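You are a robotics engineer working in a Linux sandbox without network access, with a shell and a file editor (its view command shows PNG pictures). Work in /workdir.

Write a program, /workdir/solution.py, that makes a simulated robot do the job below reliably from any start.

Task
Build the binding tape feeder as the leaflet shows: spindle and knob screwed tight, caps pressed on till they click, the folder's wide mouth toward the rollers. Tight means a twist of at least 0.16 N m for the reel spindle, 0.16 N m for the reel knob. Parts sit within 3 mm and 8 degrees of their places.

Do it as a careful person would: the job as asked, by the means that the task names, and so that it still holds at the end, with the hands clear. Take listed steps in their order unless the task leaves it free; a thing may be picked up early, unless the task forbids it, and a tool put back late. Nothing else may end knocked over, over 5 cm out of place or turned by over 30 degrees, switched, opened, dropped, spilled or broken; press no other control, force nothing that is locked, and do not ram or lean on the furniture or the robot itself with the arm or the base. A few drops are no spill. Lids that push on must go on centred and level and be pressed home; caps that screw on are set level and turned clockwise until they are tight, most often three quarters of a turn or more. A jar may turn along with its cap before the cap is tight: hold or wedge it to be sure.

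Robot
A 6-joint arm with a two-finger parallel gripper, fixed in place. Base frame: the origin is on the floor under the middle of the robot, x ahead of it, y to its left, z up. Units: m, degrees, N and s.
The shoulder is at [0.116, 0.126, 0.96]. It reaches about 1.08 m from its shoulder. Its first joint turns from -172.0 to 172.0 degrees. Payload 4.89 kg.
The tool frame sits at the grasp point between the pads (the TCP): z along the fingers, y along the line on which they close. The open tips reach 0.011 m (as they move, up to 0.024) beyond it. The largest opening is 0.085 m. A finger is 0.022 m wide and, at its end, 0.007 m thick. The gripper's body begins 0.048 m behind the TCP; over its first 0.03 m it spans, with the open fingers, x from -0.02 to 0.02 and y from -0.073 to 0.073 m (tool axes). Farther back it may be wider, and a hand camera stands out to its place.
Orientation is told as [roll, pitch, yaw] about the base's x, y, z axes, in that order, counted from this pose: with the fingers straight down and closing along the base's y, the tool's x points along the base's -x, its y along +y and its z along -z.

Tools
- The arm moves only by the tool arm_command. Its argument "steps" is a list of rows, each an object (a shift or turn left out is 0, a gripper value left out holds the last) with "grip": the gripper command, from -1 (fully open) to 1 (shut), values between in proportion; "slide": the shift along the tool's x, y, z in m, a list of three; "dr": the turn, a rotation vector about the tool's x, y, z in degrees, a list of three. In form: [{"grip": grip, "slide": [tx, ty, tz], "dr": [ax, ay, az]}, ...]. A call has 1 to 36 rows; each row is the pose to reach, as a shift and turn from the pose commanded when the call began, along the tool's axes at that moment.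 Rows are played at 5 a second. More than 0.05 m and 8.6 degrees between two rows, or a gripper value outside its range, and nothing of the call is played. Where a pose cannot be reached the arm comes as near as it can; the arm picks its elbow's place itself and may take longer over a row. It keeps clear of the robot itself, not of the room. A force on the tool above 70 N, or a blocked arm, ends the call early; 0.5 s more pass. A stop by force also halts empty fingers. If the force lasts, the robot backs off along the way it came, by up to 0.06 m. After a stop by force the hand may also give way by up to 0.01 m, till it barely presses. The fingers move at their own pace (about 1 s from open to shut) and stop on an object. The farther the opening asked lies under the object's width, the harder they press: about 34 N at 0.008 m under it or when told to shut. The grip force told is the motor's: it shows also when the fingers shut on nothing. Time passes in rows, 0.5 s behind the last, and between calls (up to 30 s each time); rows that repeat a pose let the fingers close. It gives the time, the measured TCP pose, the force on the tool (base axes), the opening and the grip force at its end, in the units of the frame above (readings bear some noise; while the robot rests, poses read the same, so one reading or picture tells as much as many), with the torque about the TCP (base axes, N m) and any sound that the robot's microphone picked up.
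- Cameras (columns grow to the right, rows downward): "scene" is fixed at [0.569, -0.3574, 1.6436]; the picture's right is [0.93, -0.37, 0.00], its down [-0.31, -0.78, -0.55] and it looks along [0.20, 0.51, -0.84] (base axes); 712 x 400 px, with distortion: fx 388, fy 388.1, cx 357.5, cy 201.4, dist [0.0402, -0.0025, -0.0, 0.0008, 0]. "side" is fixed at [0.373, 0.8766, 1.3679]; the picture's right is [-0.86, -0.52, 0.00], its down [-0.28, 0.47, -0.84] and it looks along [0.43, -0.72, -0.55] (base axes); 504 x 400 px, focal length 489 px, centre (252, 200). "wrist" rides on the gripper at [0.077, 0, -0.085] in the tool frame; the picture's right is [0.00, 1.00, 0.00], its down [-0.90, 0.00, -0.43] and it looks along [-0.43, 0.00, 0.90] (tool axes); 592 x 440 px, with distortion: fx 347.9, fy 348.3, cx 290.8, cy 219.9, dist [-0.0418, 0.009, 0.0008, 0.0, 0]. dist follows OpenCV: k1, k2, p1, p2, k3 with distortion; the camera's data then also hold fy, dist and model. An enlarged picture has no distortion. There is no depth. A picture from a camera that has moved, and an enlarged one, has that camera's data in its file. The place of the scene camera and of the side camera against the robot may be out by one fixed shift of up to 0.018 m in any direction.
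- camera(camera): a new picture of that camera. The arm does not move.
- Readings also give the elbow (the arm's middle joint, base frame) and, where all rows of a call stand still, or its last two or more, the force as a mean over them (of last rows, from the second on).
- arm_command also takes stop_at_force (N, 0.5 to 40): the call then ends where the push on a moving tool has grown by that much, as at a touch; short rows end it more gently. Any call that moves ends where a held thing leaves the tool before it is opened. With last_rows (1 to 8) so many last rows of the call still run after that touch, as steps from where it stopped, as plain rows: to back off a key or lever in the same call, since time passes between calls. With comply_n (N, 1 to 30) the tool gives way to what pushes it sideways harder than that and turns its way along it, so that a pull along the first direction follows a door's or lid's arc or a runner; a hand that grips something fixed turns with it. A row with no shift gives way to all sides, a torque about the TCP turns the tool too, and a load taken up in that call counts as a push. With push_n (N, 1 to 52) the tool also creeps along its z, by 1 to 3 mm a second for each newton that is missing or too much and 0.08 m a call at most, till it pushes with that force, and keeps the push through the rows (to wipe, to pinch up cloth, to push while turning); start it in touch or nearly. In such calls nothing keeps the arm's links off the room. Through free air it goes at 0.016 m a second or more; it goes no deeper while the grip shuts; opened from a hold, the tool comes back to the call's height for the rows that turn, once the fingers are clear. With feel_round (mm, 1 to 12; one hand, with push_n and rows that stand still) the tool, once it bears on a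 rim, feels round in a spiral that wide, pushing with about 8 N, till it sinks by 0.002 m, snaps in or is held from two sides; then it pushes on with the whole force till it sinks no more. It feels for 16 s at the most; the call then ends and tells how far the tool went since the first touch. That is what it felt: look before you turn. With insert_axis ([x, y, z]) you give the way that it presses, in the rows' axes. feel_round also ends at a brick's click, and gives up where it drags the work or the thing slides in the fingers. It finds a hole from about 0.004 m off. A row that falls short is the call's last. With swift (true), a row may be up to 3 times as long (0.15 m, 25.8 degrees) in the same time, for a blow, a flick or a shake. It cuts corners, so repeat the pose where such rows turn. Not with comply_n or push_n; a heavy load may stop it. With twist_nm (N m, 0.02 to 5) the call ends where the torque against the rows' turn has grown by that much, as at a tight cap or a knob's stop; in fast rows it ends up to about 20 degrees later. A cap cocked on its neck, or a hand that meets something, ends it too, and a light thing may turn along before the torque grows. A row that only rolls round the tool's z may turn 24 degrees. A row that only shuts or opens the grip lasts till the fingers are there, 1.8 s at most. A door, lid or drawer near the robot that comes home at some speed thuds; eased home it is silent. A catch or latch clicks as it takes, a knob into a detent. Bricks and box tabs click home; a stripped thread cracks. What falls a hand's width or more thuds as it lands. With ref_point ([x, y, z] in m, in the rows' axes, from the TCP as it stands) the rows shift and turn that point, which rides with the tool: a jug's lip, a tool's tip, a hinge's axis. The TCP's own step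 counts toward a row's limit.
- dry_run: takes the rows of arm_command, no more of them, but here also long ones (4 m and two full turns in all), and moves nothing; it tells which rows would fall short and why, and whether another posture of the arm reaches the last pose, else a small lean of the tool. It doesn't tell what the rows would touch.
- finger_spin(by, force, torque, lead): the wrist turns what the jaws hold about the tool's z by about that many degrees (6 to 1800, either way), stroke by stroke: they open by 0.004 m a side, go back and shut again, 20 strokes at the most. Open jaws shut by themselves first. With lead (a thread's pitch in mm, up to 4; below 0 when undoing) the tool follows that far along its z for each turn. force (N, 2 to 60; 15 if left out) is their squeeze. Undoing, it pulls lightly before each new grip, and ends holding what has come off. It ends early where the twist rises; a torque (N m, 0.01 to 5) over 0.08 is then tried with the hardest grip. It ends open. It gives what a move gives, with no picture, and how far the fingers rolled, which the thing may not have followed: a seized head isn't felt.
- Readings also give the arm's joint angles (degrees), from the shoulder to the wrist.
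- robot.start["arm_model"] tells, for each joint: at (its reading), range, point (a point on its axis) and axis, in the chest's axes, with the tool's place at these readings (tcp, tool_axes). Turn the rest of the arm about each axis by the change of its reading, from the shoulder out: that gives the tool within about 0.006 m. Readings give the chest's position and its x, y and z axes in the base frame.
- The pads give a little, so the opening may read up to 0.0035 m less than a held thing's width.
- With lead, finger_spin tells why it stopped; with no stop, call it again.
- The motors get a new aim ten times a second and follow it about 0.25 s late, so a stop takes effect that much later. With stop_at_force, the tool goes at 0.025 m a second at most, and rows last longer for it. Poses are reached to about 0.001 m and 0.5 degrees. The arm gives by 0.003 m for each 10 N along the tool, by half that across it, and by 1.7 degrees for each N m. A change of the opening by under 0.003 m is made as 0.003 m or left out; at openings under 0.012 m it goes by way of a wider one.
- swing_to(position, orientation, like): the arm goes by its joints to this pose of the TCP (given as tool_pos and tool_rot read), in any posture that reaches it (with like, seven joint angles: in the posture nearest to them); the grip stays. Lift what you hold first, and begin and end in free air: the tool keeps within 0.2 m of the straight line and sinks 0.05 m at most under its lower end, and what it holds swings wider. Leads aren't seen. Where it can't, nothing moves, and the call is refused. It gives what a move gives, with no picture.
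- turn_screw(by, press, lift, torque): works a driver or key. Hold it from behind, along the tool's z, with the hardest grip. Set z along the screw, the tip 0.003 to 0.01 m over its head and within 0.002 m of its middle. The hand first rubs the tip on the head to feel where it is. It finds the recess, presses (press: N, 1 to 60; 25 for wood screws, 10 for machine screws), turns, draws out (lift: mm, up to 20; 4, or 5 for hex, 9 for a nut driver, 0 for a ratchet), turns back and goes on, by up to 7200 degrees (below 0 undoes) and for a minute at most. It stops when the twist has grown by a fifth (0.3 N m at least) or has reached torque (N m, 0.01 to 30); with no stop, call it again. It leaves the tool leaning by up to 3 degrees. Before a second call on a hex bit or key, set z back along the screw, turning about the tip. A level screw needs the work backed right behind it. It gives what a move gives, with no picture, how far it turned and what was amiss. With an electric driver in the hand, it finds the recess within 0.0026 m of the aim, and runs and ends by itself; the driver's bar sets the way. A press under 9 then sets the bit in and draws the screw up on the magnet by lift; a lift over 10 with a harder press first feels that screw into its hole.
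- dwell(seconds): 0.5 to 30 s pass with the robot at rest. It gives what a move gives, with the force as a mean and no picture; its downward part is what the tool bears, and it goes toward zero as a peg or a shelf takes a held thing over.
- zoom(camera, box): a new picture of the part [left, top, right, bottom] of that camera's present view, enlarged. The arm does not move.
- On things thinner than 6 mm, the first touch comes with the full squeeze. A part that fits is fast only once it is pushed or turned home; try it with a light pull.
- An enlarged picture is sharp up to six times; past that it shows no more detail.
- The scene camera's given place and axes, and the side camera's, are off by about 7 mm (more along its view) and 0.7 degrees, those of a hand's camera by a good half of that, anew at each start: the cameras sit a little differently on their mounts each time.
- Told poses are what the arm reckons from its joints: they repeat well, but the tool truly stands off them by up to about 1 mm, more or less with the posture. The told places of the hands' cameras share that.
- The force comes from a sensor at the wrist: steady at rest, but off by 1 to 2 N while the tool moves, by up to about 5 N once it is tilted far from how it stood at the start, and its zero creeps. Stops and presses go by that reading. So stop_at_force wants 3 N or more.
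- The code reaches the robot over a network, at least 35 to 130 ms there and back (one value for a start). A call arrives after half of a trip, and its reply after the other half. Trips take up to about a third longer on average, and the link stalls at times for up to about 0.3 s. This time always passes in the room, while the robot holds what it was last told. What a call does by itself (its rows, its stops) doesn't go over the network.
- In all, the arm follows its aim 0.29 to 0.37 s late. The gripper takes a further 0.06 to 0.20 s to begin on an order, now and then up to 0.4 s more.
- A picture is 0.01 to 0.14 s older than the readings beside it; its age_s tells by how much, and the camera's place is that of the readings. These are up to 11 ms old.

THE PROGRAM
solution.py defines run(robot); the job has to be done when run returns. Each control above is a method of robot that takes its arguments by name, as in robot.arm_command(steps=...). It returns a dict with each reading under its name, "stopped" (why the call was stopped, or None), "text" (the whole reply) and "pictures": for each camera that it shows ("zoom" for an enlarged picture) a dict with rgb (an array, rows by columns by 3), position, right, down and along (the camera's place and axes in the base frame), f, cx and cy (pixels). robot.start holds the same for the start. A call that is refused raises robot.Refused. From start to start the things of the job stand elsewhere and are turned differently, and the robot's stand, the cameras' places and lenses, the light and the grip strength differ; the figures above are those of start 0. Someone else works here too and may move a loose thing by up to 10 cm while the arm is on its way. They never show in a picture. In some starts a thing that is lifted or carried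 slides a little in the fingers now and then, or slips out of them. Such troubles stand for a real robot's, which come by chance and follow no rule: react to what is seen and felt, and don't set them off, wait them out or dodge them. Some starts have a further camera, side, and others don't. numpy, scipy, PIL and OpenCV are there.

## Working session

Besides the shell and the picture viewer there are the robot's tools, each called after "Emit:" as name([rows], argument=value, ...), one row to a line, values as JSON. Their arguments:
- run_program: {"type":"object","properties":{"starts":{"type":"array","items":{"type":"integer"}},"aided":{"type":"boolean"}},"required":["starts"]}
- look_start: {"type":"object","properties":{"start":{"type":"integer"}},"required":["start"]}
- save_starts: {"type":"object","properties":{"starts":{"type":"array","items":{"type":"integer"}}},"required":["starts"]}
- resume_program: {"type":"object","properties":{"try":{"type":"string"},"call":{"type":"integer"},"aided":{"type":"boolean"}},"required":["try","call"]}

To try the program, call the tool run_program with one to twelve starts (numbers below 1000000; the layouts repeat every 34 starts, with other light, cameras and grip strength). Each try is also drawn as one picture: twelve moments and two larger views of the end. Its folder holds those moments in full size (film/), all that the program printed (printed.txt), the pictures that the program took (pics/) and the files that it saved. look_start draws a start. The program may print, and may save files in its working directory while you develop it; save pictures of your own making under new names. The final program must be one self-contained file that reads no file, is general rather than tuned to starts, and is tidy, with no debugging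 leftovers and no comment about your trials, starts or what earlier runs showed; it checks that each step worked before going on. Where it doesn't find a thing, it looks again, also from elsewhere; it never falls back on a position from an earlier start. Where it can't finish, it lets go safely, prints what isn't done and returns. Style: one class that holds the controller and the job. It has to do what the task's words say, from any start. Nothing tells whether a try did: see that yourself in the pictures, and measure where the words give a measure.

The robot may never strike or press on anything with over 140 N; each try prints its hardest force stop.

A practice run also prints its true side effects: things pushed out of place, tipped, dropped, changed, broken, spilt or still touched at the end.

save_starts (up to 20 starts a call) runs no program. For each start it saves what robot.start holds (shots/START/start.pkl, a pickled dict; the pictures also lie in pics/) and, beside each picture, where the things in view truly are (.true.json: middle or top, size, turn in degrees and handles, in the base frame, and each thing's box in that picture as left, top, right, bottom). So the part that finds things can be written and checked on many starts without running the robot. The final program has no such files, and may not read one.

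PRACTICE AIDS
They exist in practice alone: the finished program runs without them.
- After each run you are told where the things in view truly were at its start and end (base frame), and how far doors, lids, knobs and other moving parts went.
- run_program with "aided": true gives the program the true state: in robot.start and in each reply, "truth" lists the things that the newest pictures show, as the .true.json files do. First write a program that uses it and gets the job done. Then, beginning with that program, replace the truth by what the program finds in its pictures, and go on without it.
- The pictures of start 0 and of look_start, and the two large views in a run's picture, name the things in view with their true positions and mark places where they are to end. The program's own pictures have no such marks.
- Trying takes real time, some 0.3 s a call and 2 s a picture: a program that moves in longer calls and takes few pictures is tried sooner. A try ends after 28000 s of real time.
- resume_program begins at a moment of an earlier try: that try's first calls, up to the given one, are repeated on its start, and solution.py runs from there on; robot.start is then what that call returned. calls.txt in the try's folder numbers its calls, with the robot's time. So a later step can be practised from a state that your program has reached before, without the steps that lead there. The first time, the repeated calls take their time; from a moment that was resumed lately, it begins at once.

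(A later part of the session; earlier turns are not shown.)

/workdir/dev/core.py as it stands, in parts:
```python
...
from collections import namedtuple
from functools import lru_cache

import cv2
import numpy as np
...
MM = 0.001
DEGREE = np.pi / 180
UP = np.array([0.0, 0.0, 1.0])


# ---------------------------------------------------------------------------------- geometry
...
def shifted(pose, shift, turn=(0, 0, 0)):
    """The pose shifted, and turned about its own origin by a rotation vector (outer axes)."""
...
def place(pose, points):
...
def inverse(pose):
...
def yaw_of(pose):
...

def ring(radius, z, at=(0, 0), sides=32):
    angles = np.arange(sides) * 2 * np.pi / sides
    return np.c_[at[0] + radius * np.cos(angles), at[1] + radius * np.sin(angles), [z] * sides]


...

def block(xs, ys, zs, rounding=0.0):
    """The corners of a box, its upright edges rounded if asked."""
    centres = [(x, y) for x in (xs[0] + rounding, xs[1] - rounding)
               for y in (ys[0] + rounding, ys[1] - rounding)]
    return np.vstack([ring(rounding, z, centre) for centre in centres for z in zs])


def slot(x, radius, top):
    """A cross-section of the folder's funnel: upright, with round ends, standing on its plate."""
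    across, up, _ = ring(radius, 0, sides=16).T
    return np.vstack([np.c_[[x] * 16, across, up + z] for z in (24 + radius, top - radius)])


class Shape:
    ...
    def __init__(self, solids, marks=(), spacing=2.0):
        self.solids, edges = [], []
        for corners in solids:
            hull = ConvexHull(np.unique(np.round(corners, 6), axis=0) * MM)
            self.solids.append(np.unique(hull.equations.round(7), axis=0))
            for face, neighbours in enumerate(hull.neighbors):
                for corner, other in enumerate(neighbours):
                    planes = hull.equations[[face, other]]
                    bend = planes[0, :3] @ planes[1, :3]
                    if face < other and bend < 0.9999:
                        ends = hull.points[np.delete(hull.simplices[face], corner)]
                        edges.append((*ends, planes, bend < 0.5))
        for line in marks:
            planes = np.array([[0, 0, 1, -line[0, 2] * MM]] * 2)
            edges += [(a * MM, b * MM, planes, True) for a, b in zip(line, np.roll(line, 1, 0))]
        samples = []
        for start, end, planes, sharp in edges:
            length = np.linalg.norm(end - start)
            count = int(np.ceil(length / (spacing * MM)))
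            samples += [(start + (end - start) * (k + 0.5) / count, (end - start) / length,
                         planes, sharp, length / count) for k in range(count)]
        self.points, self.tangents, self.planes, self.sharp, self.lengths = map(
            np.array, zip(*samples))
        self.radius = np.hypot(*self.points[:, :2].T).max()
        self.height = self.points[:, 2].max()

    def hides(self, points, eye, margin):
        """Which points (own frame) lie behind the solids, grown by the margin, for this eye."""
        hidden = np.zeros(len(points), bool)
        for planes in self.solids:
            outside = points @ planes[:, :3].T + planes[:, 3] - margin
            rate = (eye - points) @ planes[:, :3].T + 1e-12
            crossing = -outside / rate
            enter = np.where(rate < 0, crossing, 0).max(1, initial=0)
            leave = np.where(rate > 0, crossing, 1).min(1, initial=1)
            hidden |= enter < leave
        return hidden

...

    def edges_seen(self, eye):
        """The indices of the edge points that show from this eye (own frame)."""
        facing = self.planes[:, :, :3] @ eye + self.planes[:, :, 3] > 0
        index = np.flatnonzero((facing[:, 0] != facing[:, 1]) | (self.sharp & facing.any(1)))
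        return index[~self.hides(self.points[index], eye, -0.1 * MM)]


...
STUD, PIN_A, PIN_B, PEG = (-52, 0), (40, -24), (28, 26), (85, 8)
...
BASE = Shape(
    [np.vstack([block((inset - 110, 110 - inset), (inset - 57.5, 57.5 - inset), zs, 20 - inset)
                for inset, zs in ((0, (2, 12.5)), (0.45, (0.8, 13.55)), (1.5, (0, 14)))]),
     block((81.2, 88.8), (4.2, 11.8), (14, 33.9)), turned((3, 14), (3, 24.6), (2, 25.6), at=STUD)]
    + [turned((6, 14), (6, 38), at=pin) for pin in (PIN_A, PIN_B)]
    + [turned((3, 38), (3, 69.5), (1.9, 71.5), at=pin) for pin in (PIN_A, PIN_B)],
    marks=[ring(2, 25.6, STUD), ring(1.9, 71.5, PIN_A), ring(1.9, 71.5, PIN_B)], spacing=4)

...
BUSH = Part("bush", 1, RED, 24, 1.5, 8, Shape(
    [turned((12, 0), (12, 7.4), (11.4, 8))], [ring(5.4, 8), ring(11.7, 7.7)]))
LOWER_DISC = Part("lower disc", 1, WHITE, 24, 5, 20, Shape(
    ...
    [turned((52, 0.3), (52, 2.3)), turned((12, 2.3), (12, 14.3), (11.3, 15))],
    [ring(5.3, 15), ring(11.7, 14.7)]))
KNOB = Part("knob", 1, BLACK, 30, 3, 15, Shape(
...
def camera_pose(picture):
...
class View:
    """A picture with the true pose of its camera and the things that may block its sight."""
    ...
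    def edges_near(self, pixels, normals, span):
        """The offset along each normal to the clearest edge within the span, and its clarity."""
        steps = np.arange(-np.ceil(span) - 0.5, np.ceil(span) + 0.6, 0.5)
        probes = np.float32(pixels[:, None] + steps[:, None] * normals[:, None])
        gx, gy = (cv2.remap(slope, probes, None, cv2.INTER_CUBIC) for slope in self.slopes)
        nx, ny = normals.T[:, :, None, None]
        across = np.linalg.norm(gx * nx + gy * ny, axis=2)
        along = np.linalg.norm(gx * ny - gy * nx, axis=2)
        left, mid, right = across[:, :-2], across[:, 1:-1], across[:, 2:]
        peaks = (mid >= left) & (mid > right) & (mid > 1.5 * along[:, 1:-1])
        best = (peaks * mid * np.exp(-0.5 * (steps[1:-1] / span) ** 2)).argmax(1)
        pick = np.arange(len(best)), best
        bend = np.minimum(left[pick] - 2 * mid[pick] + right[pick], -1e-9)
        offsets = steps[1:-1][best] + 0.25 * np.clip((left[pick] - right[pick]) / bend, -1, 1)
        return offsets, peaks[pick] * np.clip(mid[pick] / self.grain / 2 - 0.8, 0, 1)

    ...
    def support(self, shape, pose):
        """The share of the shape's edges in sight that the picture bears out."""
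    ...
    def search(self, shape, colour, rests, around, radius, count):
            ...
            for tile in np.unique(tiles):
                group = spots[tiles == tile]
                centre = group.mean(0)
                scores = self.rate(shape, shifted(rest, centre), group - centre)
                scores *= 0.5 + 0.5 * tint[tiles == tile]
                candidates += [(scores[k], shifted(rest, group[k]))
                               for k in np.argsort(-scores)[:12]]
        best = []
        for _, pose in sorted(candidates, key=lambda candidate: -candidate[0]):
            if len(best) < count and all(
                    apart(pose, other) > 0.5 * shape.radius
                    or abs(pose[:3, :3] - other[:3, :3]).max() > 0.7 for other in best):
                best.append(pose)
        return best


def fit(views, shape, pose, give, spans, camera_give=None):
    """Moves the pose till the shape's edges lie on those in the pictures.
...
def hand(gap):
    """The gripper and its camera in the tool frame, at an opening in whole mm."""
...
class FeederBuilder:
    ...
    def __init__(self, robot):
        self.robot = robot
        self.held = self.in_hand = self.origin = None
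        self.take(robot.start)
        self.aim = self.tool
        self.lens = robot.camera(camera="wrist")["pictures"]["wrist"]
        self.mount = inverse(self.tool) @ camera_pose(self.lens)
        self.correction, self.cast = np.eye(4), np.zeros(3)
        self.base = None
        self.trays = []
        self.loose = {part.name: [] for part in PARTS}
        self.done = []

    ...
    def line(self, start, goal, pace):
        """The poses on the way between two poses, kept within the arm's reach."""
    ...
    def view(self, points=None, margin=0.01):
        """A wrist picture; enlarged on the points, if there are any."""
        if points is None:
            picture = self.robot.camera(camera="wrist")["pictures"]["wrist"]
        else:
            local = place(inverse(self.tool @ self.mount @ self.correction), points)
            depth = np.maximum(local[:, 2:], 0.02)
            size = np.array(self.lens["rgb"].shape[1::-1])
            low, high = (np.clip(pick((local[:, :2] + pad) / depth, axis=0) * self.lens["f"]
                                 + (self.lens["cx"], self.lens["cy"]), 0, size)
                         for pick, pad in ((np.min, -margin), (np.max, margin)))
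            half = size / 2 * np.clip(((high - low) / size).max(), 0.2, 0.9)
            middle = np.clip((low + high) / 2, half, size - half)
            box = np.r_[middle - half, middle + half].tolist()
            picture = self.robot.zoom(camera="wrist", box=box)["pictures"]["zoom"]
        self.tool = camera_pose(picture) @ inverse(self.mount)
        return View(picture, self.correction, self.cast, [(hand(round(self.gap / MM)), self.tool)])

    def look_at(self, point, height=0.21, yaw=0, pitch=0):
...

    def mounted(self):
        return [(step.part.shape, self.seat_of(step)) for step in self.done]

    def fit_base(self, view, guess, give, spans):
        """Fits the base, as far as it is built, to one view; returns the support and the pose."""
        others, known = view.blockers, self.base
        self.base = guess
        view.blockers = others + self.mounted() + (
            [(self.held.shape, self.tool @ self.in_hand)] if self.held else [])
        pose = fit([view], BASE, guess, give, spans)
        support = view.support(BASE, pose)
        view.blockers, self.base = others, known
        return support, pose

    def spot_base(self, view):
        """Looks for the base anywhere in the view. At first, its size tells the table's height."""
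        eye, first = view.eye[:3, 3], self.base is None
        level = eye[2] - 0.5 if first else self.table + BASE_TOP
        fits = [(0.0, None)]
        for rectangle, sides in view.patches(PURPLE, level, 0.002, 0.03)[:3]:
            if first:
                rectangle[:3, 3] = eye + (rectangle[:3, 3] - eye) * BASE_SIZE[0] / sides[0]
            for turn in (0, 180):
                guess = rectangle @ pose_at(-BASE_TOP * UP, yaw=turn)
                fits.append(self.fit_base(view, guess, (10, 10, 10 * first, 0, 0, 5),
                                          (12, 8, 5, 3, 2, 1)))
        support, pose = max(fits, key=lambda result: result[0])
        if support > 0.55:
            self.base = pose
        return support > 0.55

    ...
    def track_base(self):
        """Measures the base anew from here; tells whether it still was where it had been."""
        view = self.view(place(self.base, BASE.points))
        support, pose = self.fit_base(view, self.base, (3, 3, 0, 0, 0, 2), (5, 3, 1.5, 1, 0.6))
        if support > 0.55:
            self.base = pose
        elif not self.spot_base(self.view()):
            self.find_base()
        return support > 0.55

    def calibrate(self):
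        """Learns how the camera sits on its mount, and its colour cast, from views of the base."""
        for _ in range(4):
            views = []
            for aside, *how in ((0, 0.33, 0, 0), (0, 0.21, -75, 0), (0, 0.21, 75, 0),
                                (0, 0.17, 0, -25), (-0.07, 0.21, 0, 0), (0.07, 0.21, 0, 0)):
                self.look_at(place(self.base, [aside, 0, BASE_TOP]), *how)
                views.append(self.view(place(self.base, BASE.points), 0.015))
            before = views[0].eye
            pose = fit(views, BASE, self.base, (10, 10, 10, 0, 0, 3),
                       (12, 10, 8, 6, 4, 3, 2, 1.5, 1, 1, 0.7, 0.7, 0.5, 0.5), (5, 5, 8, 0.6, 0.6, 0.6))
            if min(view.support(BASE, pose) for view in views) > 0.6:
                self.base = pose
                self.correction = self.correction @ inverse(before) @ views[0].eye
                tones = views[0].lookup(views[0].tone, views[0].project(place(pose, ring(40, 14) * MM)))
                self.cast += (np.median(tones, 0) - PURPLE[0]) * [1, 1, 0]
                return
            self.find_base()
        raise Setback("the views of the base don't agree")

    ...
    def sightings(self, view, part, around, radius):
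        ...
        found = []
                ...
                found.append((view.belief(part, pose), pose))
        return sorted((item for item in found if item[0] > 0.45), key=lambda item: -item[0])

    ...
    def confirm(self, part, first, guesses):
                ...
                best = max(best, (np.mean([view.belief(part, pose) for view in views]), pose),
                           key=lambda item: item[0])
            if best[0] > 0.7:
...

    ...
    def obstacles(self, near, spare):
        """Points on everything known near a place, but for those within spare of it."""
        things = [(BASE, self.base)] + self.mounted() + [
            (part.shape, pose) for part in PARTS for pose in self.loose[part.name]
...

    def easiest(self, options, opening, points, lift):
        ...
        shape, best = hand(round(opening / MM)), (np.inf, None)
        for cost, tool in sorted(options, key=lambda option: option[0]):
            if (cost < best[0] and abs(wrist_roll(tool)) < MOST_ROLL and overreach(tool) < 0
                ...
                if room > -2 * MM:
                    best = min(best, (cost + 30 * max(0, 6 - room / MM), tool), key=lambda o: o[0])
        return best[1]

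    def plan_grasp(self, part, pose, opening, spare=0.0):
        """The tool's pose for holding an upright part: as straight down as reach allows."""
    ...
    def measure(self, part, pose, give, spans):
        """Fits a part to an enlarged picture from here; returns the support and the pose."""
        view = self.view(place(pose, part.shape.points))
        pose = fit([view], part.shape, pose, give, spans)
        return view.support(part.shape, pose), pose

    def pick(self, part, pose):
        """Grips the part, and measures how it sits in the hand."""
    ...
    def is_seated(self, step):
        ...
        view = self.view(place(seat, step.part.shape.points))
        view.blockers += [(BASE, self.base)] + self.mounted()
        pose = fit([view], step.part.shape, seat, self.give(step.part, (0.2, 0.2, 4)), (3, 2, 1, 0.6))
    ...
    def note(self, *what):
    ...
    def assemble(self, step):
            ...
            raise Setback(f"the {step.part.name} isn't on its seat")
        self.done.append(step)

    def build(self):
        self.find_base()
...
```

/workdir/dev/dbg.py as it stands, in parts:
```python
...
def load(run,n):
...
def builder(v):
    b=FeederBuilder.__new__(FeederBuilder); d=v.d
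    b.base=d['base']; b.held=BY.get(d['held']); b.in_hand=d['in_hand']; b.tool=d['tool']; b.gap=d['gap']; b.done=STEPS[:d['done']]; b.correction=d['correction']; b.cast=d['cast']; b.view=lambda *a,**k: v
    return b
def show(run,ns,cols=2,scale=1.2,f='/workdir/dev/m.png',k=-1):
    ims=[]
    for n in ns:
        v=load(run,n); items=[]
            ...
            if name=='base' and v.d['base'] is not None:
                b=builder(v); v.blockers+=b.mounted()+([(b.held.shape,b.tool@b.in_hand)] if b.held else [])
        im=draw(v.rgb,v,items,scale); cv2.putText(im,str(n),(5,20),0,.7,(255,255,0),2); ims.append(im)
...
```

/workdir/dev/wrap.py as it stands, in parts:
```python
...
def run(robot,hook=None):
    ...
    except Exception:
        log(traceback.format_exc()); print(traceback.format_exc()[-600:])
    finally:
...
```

```bash
cd /workdir; python3 - <<'E'
s=open('dev/core.py').read()
def rep(a,b,n=1):
    global s
    assert s.count(a)>=1,a
    s=s.replace(a,b)
a=s.index('def block'); b=s.index('def slot')
s=s[:a]+'''def rim(xs, ys, z, rounding):
    """A level rectangle with rounded corners, as a closed line."""
    arcs = np.split(ring(rounding, z, sides=36, phase=0.5), 4)
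    centres = [(xs[1], ys[1]), (xs[0], ys[1]), (xs[0], ys[0]), (xs[1], ys[0])]
    return np.vstack([arc + (x - rounding * np.sign(arc[:, 0].mean()),
                             y - rounding * np.sign(arc[:, 1].mean()), 0)
                      for arc, (x, y) in zip(arcs, centres)])


def block(xs, ys, zs, rounding=0.0):
    """The corners of a box, its upright edges rounded if asked."""
    return np.vstack([rim(xs, ys, z, rounding) for z in zs])


def slab_rim(inset, z):
    return rim((inset - 110, 110 - inset), (inset - 57.5, 57.5 - inset), z, 20 - inset)


'''+s[b:]
rep('''def ring(radius, z, at=(0, 0), sides=32):
    angles = np.arange(sides) * 2 * np.pi / sides''','''def ring(radius, z, at=(0, 0), sides=32, phase=0.0):
    angles = (np.arange(sides) + phase) * 2 * np.pi / sides''')
rep('''    [np.vstack([block((inset - 110, 110 - inset), (inset - 57.5, 57.5 - inset), zs, 20 - inset)
                for inset, zs in ((0, (2, 12.5)), (0.45, (0.8, 13.55)), (1.5, (0, 14)))]),
''','''    [np.vstack([slab_rim(inset, z) for inset, z in
                ((1.5, 2), (0.4, 2.5), (0, 3.5), (0, 12.5), (0.4, 13.55), (1.5, 14))]),
''')
rep('marks=[ring(2, 25.6, STUD), ring(1.9, 71.5, PIN_A), ring(1.9, 71.5, PIN_B)], spacing=4)','marks=[slab_rim(0.4, 13.55), ring(2, 25.6, STUD), ring(1.9, 71.5, PIN_A), ring(1.9, 71.5, PIN_B)],\n    spacing=4)')
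rep('ring(11.7, 7.7)','ring(12, 7.4)')
rep('ring(11.7, 14.7)','ring(11.8, 14.5)')
rep('''            self.solids.append(np.unique(hull.equations.round(7), axis=0))
''','''            middle = hull.points.mean(0)
            self.solids.append((np.unique(hull.equations.round(7), axis=0), middle,
                                np.linalg.norm(hull.points - middle, axis=1).max()))
''')
a=s.index('    def hides'); b=s.index('    def edges_seen')
s=s[:a]+'''    def joined(self, other, offset):
        """This shape with another one added at an offset."""
        def moved(planes):
            return planes - (planes[..., :3] @ offset)[..., None] * [0, 0, 0, 1]

        both = copy(self)
        both.solids = self.solids + [(moved(planes), middle + offset, size)
                                     for planes, middle, size in other.solids]
        both.points = np.vstack([self.points, other.points + offset])
        both.planes = np.vstack([self.planes, moved(other.planes)])
        for name in ("tangents", "sharp", "lengths"):
            setattr(both, name, np.concatenate([getattr(self, name), getattr(other, name)]))
        return both

    def hides(self, points, eye, margin):
        """Which points (own frame) lie behind the solids, grown by the margin, for this eye."""
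        hidden = np.zeros(len(points), bool)
        rays = (eye - points) / np.linalg.norm(eye - points, axis=1)[:, None]
        for planes, middle, size in self.solids:
            miss = np.linalg.norm(np.cross(rays, middle - eye), axis=1)
            near = ~hidden & (miss < size + 2 * abs(margin))
            rate = (eye - points[near]) @ planes[:, :3].T + 1e-12
            crossing = (margin - points[near] @ planes[:, :3].T - planes[:, 3]) / rate
            enter = np.where(rate < 0, crossing, 0).max(1, initial=0)
            hidden[near] = enter < np.where(rate > 0, crossing, 1).min(1, initial=1)
        return hidden

    def distance(self, points):
        """About how far the nearest of the points (own frame) is from the solids."""
        return min((points @ planes[:, :3].T + planes[:, 3]).max(1).min(initial=1.0)
                   for planes, _, _ in self.solids)

'''+s[b:]
rep('from functools import','from copy import copy\nfrom functools import')
rep('np.clip(mid[pick] / self.grain / 2 - 0.8, 0, 1)','np.clip((mid[pick] / self.grain - 1.5) / 3, 0, 1)')
rep('''        self.base = None
''','''        self.base, self.built = None, BASE
''')
a=s.index('    def mounted'); b=s.index('    def spot_base')
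s=s[:a]+'''    def fit_base(self, view, guess, give, spans):
        """Fits the base, as far as it is built, to one view; returns the support and the pose."""
        pose = fit([view], self.built, guess, give, spans)
        return view.support(self.built, pose), pose

'''+s[b:]
rep('''        return View(picture, self.correction, self.cast, [(hand(round(self.gap / MM)), self.tool)])
''','''        blockers = [(hand(round(self.gap / MM)), self.tool)]
        if self.held:
            blockers.append((self.held.shape, self.tool @ self.in_hand))
        return View(picture, self.correction, self.cast, blockers)
''')
rep('''        support, pose = self.fit_base(view, self.base, (3, 3, 0, 0, 0, 2), (5, 3, 1.5, 1, 0.6))
''','''        support, pose = max((self.fit_base(view, self.base, (3, 3, 0, 0, 0, 2), spans)
                             for spans in ((1, 0.6, 0.5), (6, 4, 2, 1, 0.6, 0.5))), key=score)
''')
rep('things = [(BASE, self.base)] + self.mounted() + [','things = [(self.built, self.base)] + [')
rep('view.blockers += [(BASE, self.base)] + self.mounted()','view.blockers.append((self.built, self.base))')
rep('''        view = self.view(place(pose, part.shape.points))
''','''        view = self.view(place(pose, part.shape.points))
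        del view.blockers[1:]
''')
rep('''        self.done.append(step)
''','''        self.done.append(step)
        self.built = self.built.joined(step.part.shape, np.r_[step.site, step.seat] * MM)
''')
for k in ('key=lambda result: result[0]','key=lambda item: item[0]','key=lambda option: option[0]','key=lambda o: o[0]'): rep(k,'key=score')
rep('key=lambda item: -item[0]','key=score, reverse=True'); rep('key=lambda candidate: -candidate[0]','key=score, reverse=True')
rep('''UP = np.array([0.0, 0.0, 1.0])
''','''UP = np.array([0.0, 0.0, 1.0])
score = itemgetter(0)
''')
rep('from functools import lru_cache\n','from functools import lru_cache\nfrom operator import itemgetter\n')
rep('''            if min(view.support(BASE, pose) for view in views) > 0.6:''','''            self.note("calib", np.array([view.support(BASE, pose) for view in views]), pose, (inverse(before) @ views[0].eye)[:3, 3] / MM, Rotation.from_matrix((inverse(before) @ views[0].eye)[:3, :3]).as_rotvec(degrees=True), np.array([view.grain for view in views]))
            if min(view.support(BASE, pose) for view in views) > 0.6:''')
open('dev/core.py','w').write(s)
s=open('dev/dbg.py').read()
s=s.replace("b.view=lambda *a,**k: v\n","b.view=lambda *a,**k: v\n    b.built=BASE\n    for st in b.done: b.built=b.built.joined(st.part.shape,np.r_[st.site,st.seat]*MM)\n    if b.held: v.blockers.append((b.held.shape,b.tool@b.in_hand))\n")
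s=s.replace("b=builder(v); v.blockers+=b.mounted()+([(b.held.shape,b.tool@b.in_hand)] if b.held else [])","items=[(builder(v).built,p)]")
open('dev/dbg.py','w').write(s)
E
cat > dev/t.py <<'E'
from dbg import *
for ns in ((5,7,10,12,14,16),(20,22,25,27,29,31)):
    V=[load('012',n) for n in ns]; before=V[0].eye; t=time.time()
    P=fit(V,BASE,V[0].d['base'],(10, 10, 10, 0, 0, 3),(12, 10, 8, 6, 4, 3, 2, 1.5, 1, 1, 0.7, 0.7, 0.5, 0.5), (5, 5, 8, 0.6, 0.6, 0.6))
    C=inverse(before)@V[0].eye
    print(P[:3,3]*1e3,yaw_of(P),C[:3,3]*1e3,Rotation.from_matrix(C[:3,:3]).as_rotvec(degrees=True),np.array([v.support(BASE,P) for v in V]),time.time()-t)
for n in (53,112,128,136,152,160,176,184,200,207,224,283,299,306,322,329,345,372):
    v=load('012',n); v.eye=camera_pose(v.d)@C; b=builder(v); t=time.time()
    o=[b.fit_base(v,P,(3,3,0,0,0,2),sp) for sp in ((1,.6,.5),(6,4,2,1,.6,.5))]
    print(n,[(round(float(s),2),((p-P)[:2,3]*1e3).round(2).tolist(),round(float(yaw_of(p)),2)) for s,p in o],round(float(v.support(b.built,shifted(o[0][1],[.0025,0,0]))),2),'%.1f'%(time.time()-t))
E
python3 dev/t.py
```

```text
[799.87 115.25 750.45] -85.29166595922851 [-0.04  0.87 -4.23] [-0.01 -0.2   0.06] [0.94 0.9  0.92 0.93 0.91 0.92] 0.6248431205749512
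[799.93 115.01 750.59] -85.4540351181809 [ 0.05  0.9  -4.47] [-0.02 -0.3   0.2 ] [0.94 0.9  0.91 0.88 0.88 0.92] 0.7094156742095947
53 [(0.94, [0.02, 0.19], -85.51), (0.94, [0.02, 0.19], -85.51)] 0.15 0.1
112 [(0.8, [-0.4, 0.24], -85.26), (0.8, [-0.4, 0.24], -85.26)] 0.34 0.1
128 [(0.82, [-0.4, 0.15], -85.26), (0.82, [-0.4, 0.14], -85.26)] 0.38 0.1
136 [(0.82, [-0.39, 0.3], -85.25), (0.82, [-0.39, 0.3], -85.25)] 0.42 0.1
152 [(0.84, [-0.51, 0.17], -85.26), (0.84, [-0.51, 0.17], -85.26)] 0.34 0.1
160 [(0.71, [-0.33, 0.3], -85.24), (0.71, [-0.33, 0.3], -85.24)] 0.34 0.1
176 [(0.81, [-0.2, 0.06], -85.47), (0.81, [-0.2, 0.06], -85.47)] 0.3 0.1
184 [(0.82, [-0.45, -0.04], -85.38), (0.82, [-0.45, -0.04], -85.38)] 0.33 0.1
200 [(0.85, [-0.19, 0.23], -85.32), (0.85, [-0.19, 0.23], -85.32)] 0.33 0.2
207 [(0.57, [-0.47, 0.35], -85.34), (0.57, [-0.47, 0.35], -85.34)] 0.28 0.2
224 [(0.86, [-0.25, 0.08], -85.47), (0.86, [-0.25, 0.08], -85.47)] 0.19 0.2
283 [(0.69, [-0.35, 0.27], -85.3), (0.69, [-0.35, 0.27], -85.3)] 0.23 0.2
299 [(0.71, [-0.24, 0.14], -85.4), (0.71, [-0.24, 0.14], -85.4)] 0.28 0.2
306 [(0.7, [-0.02, 0.1], -85.34), (0.7, [-0.02, 0.1], -85.34)] 0.26 0.2
322 [(0.81, [-0.05, 0.32], -85.32), (0.82, [-0.05, 0.32], -85.32)] 0.22 0.2
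329 [(0.78, [-0.33, 0.22], -85.34), (0.78, [-0.33, 0.22], -85.35)] 0.21 0.2
345 [(0.7, [-0.16, 0.12], -85.39), (0.7, [-0.16, 0.11], -85.39)] 0.26 0.3
372 [(0.69, [-0.25, 0.11], -85.37), (0.69, [-0.25, 0.11], -85.36)] 0.23 0.2
```

```bash
cd /workdir; sed -i 's/support > 0.55/support > 0.5/g' dev/core.py
cat > dev/lg.sh <<'E'
#!/bin/bash
# compact log of a run
grep -v '^   #' /workdir/runs/$1*/log.txt | grep -v '^sightings\|^plan_mount\|^confirm\|^measure\|^is_seated\|^pick.*None\|NOTE stroke.*False\|^put_back\|^assemble.*None' | sed 's/ up\[[^]]*\]//g; s/  \[[0-9.]*s\]//; s/^fit_base(\(V[0-9]*\),<[^>]*>)/fb \1/; s/^plan_grasp([^>]*>)/grasp/; s/^NOTE //' | cut -c1-190
E
chmod +x dev/lg.sh
```

```text
(no output)
```

Emit:
run_program(starts=[3,16,0,5])

```text
start 3: the program ran to its end; ended at 260 s after 138 calls; force stops 0; side effects: feeder bush is still touched; picture: runs/013_start3/film.png
truly, at the start (base frame, m): feeder base middle [0.955, 0.067, 0.786], turned -84.0 degrees; nylon bush middle [0.818, -0.131, 0.759], turned -90.0 degrees; lower disc middle [0.901, 0.461, 0.767], turned -89.0 degrees; binding tape roll middle [0.803, 0.383, 0.765], turned -89.0 degrees; upper disc middle [0.905, 0.311, 0.762], turned -89.0 degrees; guide roller middle [0.917, -0.272, 0.768], turned -90.0 degrees; guide roller middle [0.917, -0.332, 0.768], turned -90.0 degrees; tape folder middle [0.817, -0.203, 0.779], turned -90.0 degrees; reel spindle middle [0.918, -0.132, 0.792], turned -90.0 degrees; reel knob middle [0.917, -0.202, 0.763], turned -90.0 degrees; roller cap middle [0.817, -0.281, 0.76], turned -90.0 degrees; roller cap middle [0.817, -0.336, 0.76], turned -90.0 degrees
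truly, at the end (base frame, m): feeder base middle [0.93, 0.066, 0.786], turned -93.0 degrees; nylon bush middle [0.932, 0.118, 0.864], turned -53.0 degrees; lower disc middle [0.901, 0.461, 0.767], turned -89.0 degrees; binding tape roll middle [0.803, 0.383, 0.765], turned -89.0 degrees; upper disc middle [0.905, 0.311, 0.762], turned -89.0 degrees; guide roller middle [0.917, -0.272, 0.768], turned -90.0 degrees; guide roller middle [0.917, -0.332, 0.768], turned -90.0 degrees; tape folder middle [0.817, -0.203, 0.779], turned -90.0 degrees; reel spindle middle [0.933, 0.118, 0.801], turned 43.0 degrees; reel knob middle [0.917, -0.202, 0.763], turned -90.0 degrees; roller cap middle [0.817, -0.281, 0.76], turned -90.0 degrees; roller cap middle [0.817, -0.336, 0.76], turned -90.0 degrees; tape feeder leaflet middle [1.185, 0.065, 0.883], turned -90.0 degrees; reel tray middle [0.863, 0.385, 0.756], turned -89.0 degrees; sewing pedal middle [1.11, 0.357, 0.785], turned to -0.0 degrees (shut 0.0, open 11.0); foot control middle [1.11, 0.35, 0.758], turned -90.0 degrees
truly, parts that move: sewing pedal turns from 0 (shut) to 11 (open) degrees: -0 at the start, -0 to -0 on the way, -0 at the end
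 self.base, (3, 3, 0, 0, 0, 2), spans)
                         ~~~~~~~~~~~~~^^^^^^^^^^^^^^^^^^^^^^^^^^^^^^^^^^^^^^^^^^^^
  File "/workdir/dev/wrap.py", line 41, in g
    try: r=f(self,*a,**k)
           ~^^^^^^^^^^^^^
  File "/workdir/dev/core.py", line 656, in fit_base
    pose = fit([view], self.built, guess, give, spans)
  File "/workdir/dev/wrap.py", line 56, in fit
    name='base' if shape is core.BASE else [p.name for p in core.PARTS if p.shape is shape][0]
                                           ~~~~~~~~~~~~~~~~~~~~~~~~~~~~~~~~~~~~~~~~~~~~~~~~^^^
IndexError: list index out of range

sim 260s real 127s calls 138

start 16: the program ran to its end; ended at 210 s after 113 calls; force stops 0; side effects: feeder bush is still touched; picture: runs/013_start16/film.png
truly, at the start (base frame, m): feeder base middle [0.845, 0.272, 0.786], turned -90.0 degrees; nylon bush middle [0.725, 0.089, 0.759], turned -91.0 degrees; lower disc middle [0.815, 0.632, 0.767], turned -88.0 degrees; binding tape roll middle [0.717, 0.554, 0.765], turned -88.0 degrees; upper disc middle [0.82, 0.482, 0.762], turned -88.0 degrees; guide roller middle [0.822, -0.053, 0.768], turned -91.0 degrees; guide roller middle [0.821, -0.113, 0.768], turned -91.0 degrees; tape folder middle [0.723, 0.017, 0.779], turned -91.0 degrees; reel spindle middle [0.825, 0.087, 0.792], turned -91.0 degrees; reel knob middle [0.823, 0.017, 0.763], turned -91.0 degrees; roller cap middle [0.722, -0.06, 0.76], turned -91.0 degrees; roller cap middle [0.72, -0.115, 0.76], turned -91.0 degrees
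truly, at the end (base frame, m): feeder base middle [0.846, 0.273, 0.786], turned -90.0 degrees; nylon bush middle [0.845, 0.324, 0.864], turned -41.0 degrees; lower disc middle [0.815, 0.632, 0.767], turned -88.0 degrees; binding tape roll middle [0.717, 0.554, 0.765], turned -88.0 degrees; upper disc middle [0.82, 0.482, 0.762], turned -88.0 degrees; guide roller middle [0.822, -0.053, 0.768], turned -91.0 degrees; guide roller middle [0.821, -0.113, 0.768], turned -91.0 degrees; tape folder middle [0.723, 0.017, 0.779], turned -91.0 degrees; reel spindle middle [0.845, 0.325, 0.801], turned 35.0 degrees; reel knob middle [0.823, 0.017, 0.763], turned -91.0 degrees; roller cap middle [0.722, -0.06, 0.76], turned -91.0 degrees; roller cap middle [0.72, -0.115, 0.76], turned -91.0 degrees; tape feeder leaflet middle [1.085, 0.265, 0.883], turned -90.0 degrees; reel tray middle [0.777, 0.556, 0.756], turned -88.0 degrees; sewing pedal middle [1.01, 0.557, 0.785], turned to -0.0 degrees (shut 0.0, open 11.0); foot control middle [1.01, 0.55, 0.758], turned -90.0 degrees
truly, parts that move: sewing pedal turns from 0 (shut) to 11 (open) degrees: -0 at the start, -0 to -0 on the way, -0 at the end
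 self.base, (3, 3, 0, 0, 0, 2), spans)
                         ~~~~~~~~~~~~~^^^^^^^^^^^^^^^^^^^^^^^^^^^^^^^^^^^^^^^^^^^^
  File "/workdir/dev/wrap.py", line 41, in g
    try: r=f(self,*a,**k)
           ~^^^^^^^^^^^^^
  File "/workdir/dev/core.py", line 656, in fit_base
    pose = fit([view], self.built, guess, give, spans)
  File "/workdir/dev/wrap.py", line 56, in fit
    name='base' if shape is core.BASE else [p.name for p in core.PARTS if p.shape is shape][0]
                                           ~~~~~~~~~~~~~~~~~~~~~~~~~~~~~~~~~~~~~~~~~~~~~~~~^^^
IndexError: list index out of range

sim 210s real 104s calls 113

start 0: the program ran to its end; ended at 221 s after 116 calls; force stops 0; side effects: feeder bush is still touched; picture: runs/013_start0/film.png
truly, at the start (base frame, m): feeder base middle [0.89, 0.169, 0.786], turned -81.0 degrees; nylon bush middle [0.767, -0.043, 0.759], turned -90.0 degrees; lower disc middle [0.872, 0.55, 0.767], turned -93.0 degrees; binding tape roll middle [0.768, 0.48, 0.765], turned -93.0 degrees; upper disc middle [0.865, 0.4, 0.762], turned -93.0 degrees; guide roller middle [0.867, -0.182, 0.768], turned -90.0 degrees; guide roller middle [0.867, -0.242, 0.768], turned -90.0 degrees; tape folder middle [0.767, -0.115, 0.779], turned -90.0 degrees; reel spindle middle [0.867, -0.042, 0.792], turned -90.0 degrees; reel knob middle [0.867, -0.112, 0.763], turned -90.0 degrees; roller cap middle [0.767, -0.193, 0.76], turned -90.0 degrees; roller cap middle [0.767, -0.248, 0.76], turned -90.0 degrees
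truly, at the end (base frame, m): feeder base middle [0.891, 0.17, 0.786], turned -81.0 degrees; nylon bush middle [0.882, 0.221, 0.863], turned -41.0 degrees; lower disc middle [0.872, 0.55, 0.767], turned -93.0 degrees; binding tape roll middle [0.768, 0.48, 0.765], turned -93.0 degrees; upper disc middle [0.865, 0.4, 0.762], turned -93.0 degrees; guide roller middle [0.867, -0.182, 0.768], turned -90.0 degrees; guide roller middle [0.867, -0.242, 0.768], turned -90.0 degrees; tape folder middle [0.767, -0.115, 0.779], turned -90.0 degrees; reel spindle middle [0.883, 0.221, 0.801], turned 50.0 degrees; reel knob middle [0.867, -0.112, 0.763], turned -90.0 degrees; roller cap middle [0.767, -0.193, 0.76], turned -90.0 degrees; roller cap middle [0.767, -0.248, 0.76], turned -90.0 degrees; tape feeder leaflet middle [1.135, 0.165, 0.883], turned -90.0 degrees; reel tray middle [0.828, 0.477, 0.756], turned -93.0 degrees; sewing pedal middle [1.06, 0.457, 0.785], turned to -0.0 degrees (shut 0.0, open 11.0); foot control middle [1.06, 0.45, 0.758], turned -90.0 degrees
truly, parts that move: sewing pedal turns from 0 (shut) to 11 (open) degrees: -0 at the start, -0 to -0 on the way, -0 at the end
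 self.base, (3, 3, 0, 0, 0, 2), spans)
                         ~~~~~~~~~~~~~^^^^^^^^^^^^^^^^^^^^^^^^^^^^^^^^^^^^^^^^^^^^
  File "/workdir/dev/wrap.py", line 41, in g
    try: r=f(self,*a,**k)
           ~^^^^^^^^^^^^^
  File "/workdir/dev/core.py", line 656, in fit_base
    pose = fit([view], self.built, guess, give, spans)
  File "/workdir/dev/wrap.py", line 56, in fit
    name='base' if shape is core.BASE else [p.name for p in core.PARTS if p.shape is shape][0]
                                           ~~~~~~~~~~~~~~~~~~~~~~~~~~~~~~~~~~~~~~~~~~~~~~~~^^^
IndexError: list index out of range

sim 221s real 112s calls 116

start 5: the program ran to its end; ended at 231 s after 128 calls; force stops 0; side effects: feeder bush is still touched; picture: runs/013_start5/film.png
truly, at the start (base frame, m): feeder base middle [0.802, 0.061, 0.786], turned -99.0 degrees; nylon bush middle [0.685, -0.12, 0.759], turned -90.0 degrees; lower disc middle [0.759, 0.433, 0.767], turned -91.0 degrees; binding tape roll middle [0.657, 0.361, 0.765], turned -91.0 degrees; upper disc middle [0.755, 0.283, 0.762], turned -91.0 degrees; guide roller middle [0.785, -0.26, 0.768], turned -90.0 degrees; guide roller middle [0.785, -0.32, 0.768], turned -90.0 degrees; tape folder middle [0.685, -0.192, 0.779], turned -90.0 degrees; reel spindle middle [0.785, -0.12, 0.792], turned -90.0 degrees; reel knob middle [0.785, -0.19, 0.763], turned -90.0 degrees; roller cap middle [0.685, -0.27, 0.76], turned -90.0 degrees; roller cap middle [0.685, -0.325, 0.76], turned -90.0 degrees; reel tray middle [0.717, 0.359, 0.756], turned -91.0 degrees
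truly, at the end (base frame, m): feeder base middle [0.802, 0.061, 0.786], turned -99.0 degrees; nylon bush middle [0.81, 0.112, 0.864], turned -49.0 degrees; lower disc middle [0.759, 0.433, 0.767], turned -91.0 degrees; binding tape roll middle [0.657, 0.361, 0.765], turned -91.0 degrees; upper disc middle [0.755, 0.283, 0.762], turned -91.0 degrees; guide roller middle [0.785, -0.26, 0.768], turned -90.0 degrees; guide roller middle [0.785, -0.32, 0.768], turned -90.0 degrees; tape folder middle [0.685, -0.192, 0.779], turned -90.0 degrees; reel spindle middle [0.811, 0.112, 0.801], turned 48.0 degrees; reel knob middle [0.785, -0.19, 0.763], turned -90.0 degrees; roller cap middle [0.685, -0.27, 0.76], turned -90.0 degrees; roller cap middle [0.685, -0.325, 0.76], turned -90.0 degrees; tape feeder leaflet middle [1.035, 0.065, 0.883], turned -90.0 degrees; reel tray middle [0.717, 0.359, 0.756], turned -91.0 degrees; sewing pedal middle [0.96, 0.357, 0.785], turned to -0.0 degrees (shut 0.0, open 11.0); foot control middle [0.96, 0.35, 0.758], turned -90.0 degrees
truly, parts that move: sewing pedal turns from 0 (shut) to 11 (open) degrees: -0 at the start, -0 to -0 on the way, -0 at the end
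 self.base, (3, 3, 0, 0, 0, 2), spans)
                         ~~~~~~~~~~~~~^^^^^^^^^^^^^^^^^^^^^^^^^^^^^^^^^^^^^^^^^^^^
  File "/workdir/dev/wrap.py", line 41, in g
    try: r=f(self,*a,**k)
           ~^^^^^^^^^^^^^
  File "/workdir/dev/core.py", line 656, in fit_base
    pose = fit([view], self.built, guess, give, spans)
  File "/workdir/dev/wrap.py", line 56, in fit
    name='base' if shape is core.BASE else [p.name for p in core.PARTS if p.shape is shape][0]
                                           ~~~~~~~~~~~~~~~~~~~~~~~~~~~~~~~~~~~~~~~~~~~~~~~~^^^
IndexError: list index out of range

sim 230s real 114s calls 128
```

```bash
cd /workdir; sed -i "s/name='base' if shape is core.BASE else \[p.name for p in core.PARTS if p.shape is shape\]\[0\]/name=([p.name for p in core.PARTS if p.shape is shape]+['base'])[0]/; s/print(traceback.format_exc()\[-600:\])/print(traceback.format_exc()[-150:])/" dev/wrap.py; for s in 3 16 0 5; do echo == $s; dev/lg.sh 013_start$s | sed '/Traceback/,$d' | grep -v '^fb.*(0\.[0-4]\|^fb.*(0,\|^spot'; done
```

```text
== 3
fb V3 -> (0.709,<[952.1  71.6 755.9] yaw96.4>)
fb V3 -> (0.892,<[952.3  71.6 755.7] yaw-83.6>)
calib [0.92 0.89 0.87 0.8  0.89 0.92] <[955.3  68.1 751.4] yaw-83.7> [-3.79  2.51  1.47] [ 0.35 -0.03  0.09] [0.03 0.09 0.08 0.03 0.03 0.03]
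calibrate() -> None
grasp -> <[981.6  43.6 796.2] yaw170.0>
fb V24 -> (0.874,<[955.3  68.2 751.4] yaw-83.6>)
fb V24 -> (0.874,<[955.3  68.2 751.4] yaw-83.6>)
fb V33 -> (0.672,<[931.4  66.3 751.4] yaw88.1>)
fb V33 -> (0.852,<[931.5  66.3 751.4] yaw-91.9>)
drawn 0.0283 [0.93 0.07 0.75] -91.9 -83.7
grasp -> <[955.2  37.7 795.5] yaw170.0>
fb V35 -> (0.885,<[931.8  66.7 751.4] yaw-91.9>)
fb V35 -> (0.885,<[931.8  66.7 751.4] yaw-91.9>)
fb V44 -> (0.685,<[929.5  66.7 751.4] yaw87.6>)
fb V44 -> (0.869,<[929.5  66.7 751.4] yaw-92.4>)
drawn 0.00044 [0.93 0.07 0.75] -92.4 -91.9
find(spindle) -> <[ 917.6 -130.9  756.6] yaw0.0>
grasp -> <[ 917.6 -130.9  786.3] yaw160.0>
fb V60 -> (0.892,<[929.9  66.5 751.4] yaw-92.6>)
fb V60 -> (0.892,<[929.9  66.5 751.4] yaw-92.6>)
hold 0.957 [-0.61  0.    0.56] [ 0.05 -0.71]
lower 8.92 [-0.47 -0.95] (0.3,-1.1,0.4) None
lower 8.92 [-0.47 -0.95] (0,-0.7,0.3) None
lower 8.42 [-0.12 -0.83] (0.3,0,-0.6) None
lower 5.92 [-0.9  -1.21] (-3.7,-1.4,1.9) None
stroke 9 True -59.5 [ 0.3  0.4 -6.8] (1.3,-0.4,0.1) (0.04,0.2,-0.08) 0.0256 18.7 None
tight True 7.73 (-0.02,0.06,-0.13) None stopped in row 14: the torque grew by the amount asked; the commanded pose is now the measured one
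fb V122 -> (0.796,<[930.1  67.1 751.4] yaw-92.6>)
fb V122 -> (0.796,<[930.1  67.1 751.4] yaw-92.6>)
seated 0.938 [ 0.07  0.02 -0.04]
find(bush) -> <[ 817.7 -130.4  756.5] yaw0.0>
grasp -> <[ 817.7 -130.4  781.8] yaw140.0>
== 16
fb V3 -> (0.674,<[834.  270.2 750.2] yaw90.4>)
fb V3 -> (0.795,<[834.1 270.  750.3] yaw-89.5>)
calib [0.92 0.83 0.9  0.77 0.8  0.89] <[844.7 273.3 750.4] yaw-89.9> [0.6  8.02 3.77] [-0.03 -0.04  0.4 ] [0.03 0.07 0.07 0.04 0.04 0.04]
calibrate() -> None
find(spindle) -> <[824.4  88.3 755. ] yaw0.0>
grasp -> <[824.4  88.3 784.7] yaw180.0>
fb V37 -> (0.861,<[844.6 273.4 750.4] yaw-90.0>)
fb V37 -> (0.861,<[844.6 273.4 750.4] yaw-90.0>)
hold 0.896 [-0.07 -0.03 -0.35] [ 0.39 -0.7 ]
lower 8.94 [ 0.11 -0.35] (-0.4,-0.6,0.2) None
lower 5.54 [-0.79 -0.75] (0.2,-0.3,0.6) None
stroke 9 True -73.7 [-0.1  0.4 -6. ] (-0.5,-0.6,0.6) (0.08,0.04,-0.17) 0.026 20.2 None
tight True 28.4 (0.06,-0.05,-0.31) None stopped in row 3: the torque grew by the amount asked; the commanded pose is now the measured one
fb V97 -> (0.859,<[844.9 273.5 750.4] yaw-90.0>)
fb V97 -> (0.859,<[844.9 273.5 750.4] yaw-90.0>)
seated 0.976 [-0.08  0.11 -0.11]
find(bush) -> <[724.3  90.5 755.6] yaw0.0>
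grasp -> <[724.3  90.5 780.9] yaw140.0>
== 0
fb V3 -> (0.62,<[886.7 168.3 761.3] yaw98.9>)
fb V3 -> (0.805,<[886.9 168.4 761.1] yaw-81.1>)
calib [0.92 0.87 0.95 0.94 0.93 0.92] <[890.9 170.5 750.8] yaw-80.8> [-0.35 -1.18  9.03] [ 0.2   0.09 -0.17] [0.04 0.08 0.09 0.04 0.05 0.04]
calibrate() -> None
find(spindle) -> <[867.1 -41.3 756.5] yaw0.0>
grasp -> <[867.1 -41.3 786.2] yaw170.0>
fb V38 -> (0.92,<[890.8 170.4 750.8] yaw-80.9>)
fb V38 -> (0.916,<[890.8 170.4 750.8] yaw-80.9>)
hold 0.924 [-0.76 -0.02  0.95] [-0.01 -0.3 ]
lower 11.4 [-0.17 -0.22] (-1,0.1,-0.1) None
lower 10.4 [-0.97 -0.62] (-1.3,0.1,0) None
lower 9.51 [-1.03 -0.75] (-1.1,0.3,-0.9) None
lower 6.81 [-1.4 -0.7] (-5.2,-1.2,0.6) None
stroke 9 True -92.8 [ 0.5  0.2 -7.5] (-1.2,-0.7,-0.1) (0.05,-0.09,-0.11) 0.0256 17.5 None
tight True 7.97 (-0.02,0.01,-0.17) None stopped in row 12: the torque grew by the amount asked; the commanded pose is now the measured one
fb V100 -> (0.895,<[891.5 170.7 750.8] yaw-81.0>)
fb V100 -> (0.895,<[891.5 170.7 750.8] yaw-81.0>)
seated 0.946 [0.07 0.13 0.52]
find(bush) -> <[767.5 -41.4 756.4] yaw0.0>
grasp -> <[767.5 -41.4 781.7] yaw140.0>
== 5
fb V3 -> (0.611,<[800.   59.9 746.3] yaw80.4>)
fb V3 -> (0.79,<[800.1  59.9 746.3] yaw-99.6>)
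calib [0.38 0.91 0.08 0.26 0.43 0.46] <[800.7  60.1 748.1] yaw-99.4> [-0.44  1.62 -0.95] [ 0.08 -0.   -0.27] [0.03 0.09 0.09 0.03 0.03 0.03]
fb V18 -> (0.652,<[801.8  59.8 746.3] yaw80.4>)
fb V18 -> (0.852,<[801.9  59.8 746.3] yaw-99.6>)
calib [0.94 0.92 0.92 0.92 0.91 0.95] <[802.   61.4 750.8] yaw-99.3> [ 1.27  1.17 -3.63] [-0.12 -0.01 -0.3 ] [0.03 0.09 0.09 0.03 0.03 0.03]
calibrate() -> None
find(spindle) -> <[ 784.6 -119.8  755.8] yaw0.0>
grasp -> <[ 784.6 -119.8  785.5] yaw160.0>
fb V53 -> (0.95,<[802.   61.2 750.8] yaw-99.3>)
fb V53 -> (0.95,<[802.   61.2 750.8] yaw-99.3>)
hold 0.937 [-0.06 -0.11 -0.1 ] [-0.04 -0.41]
lower 5.72 [ 0.16 -0.29] (-0.3,-0.3,0.3) None
stroke 9 True -58.3 [ 0.   0.2 -6. ] (-0.5,-0.1,0.9) (0.01,-0.09,-0.14) 0.026 18.2 None
tight True 13.4 (0,-0.09,-0.09) None stopped in row 10: the torque grew by the amount asked; the commanded pose is now the measured one
fb V112 -> (0.914,<[801.8  61.5 750.8] yaw-99.2>)
fb V112 -> (0.914,<[801.8  61.5 750.8] yaw-99.2>)
seated 0.977 [0.06 0.09 0.31]
find(bush) -> <[ 684.9 -119.9  756.3] yaw0.0>
grasp -> <[ 684.9 -119.9  781.6] yaw140.0>
```

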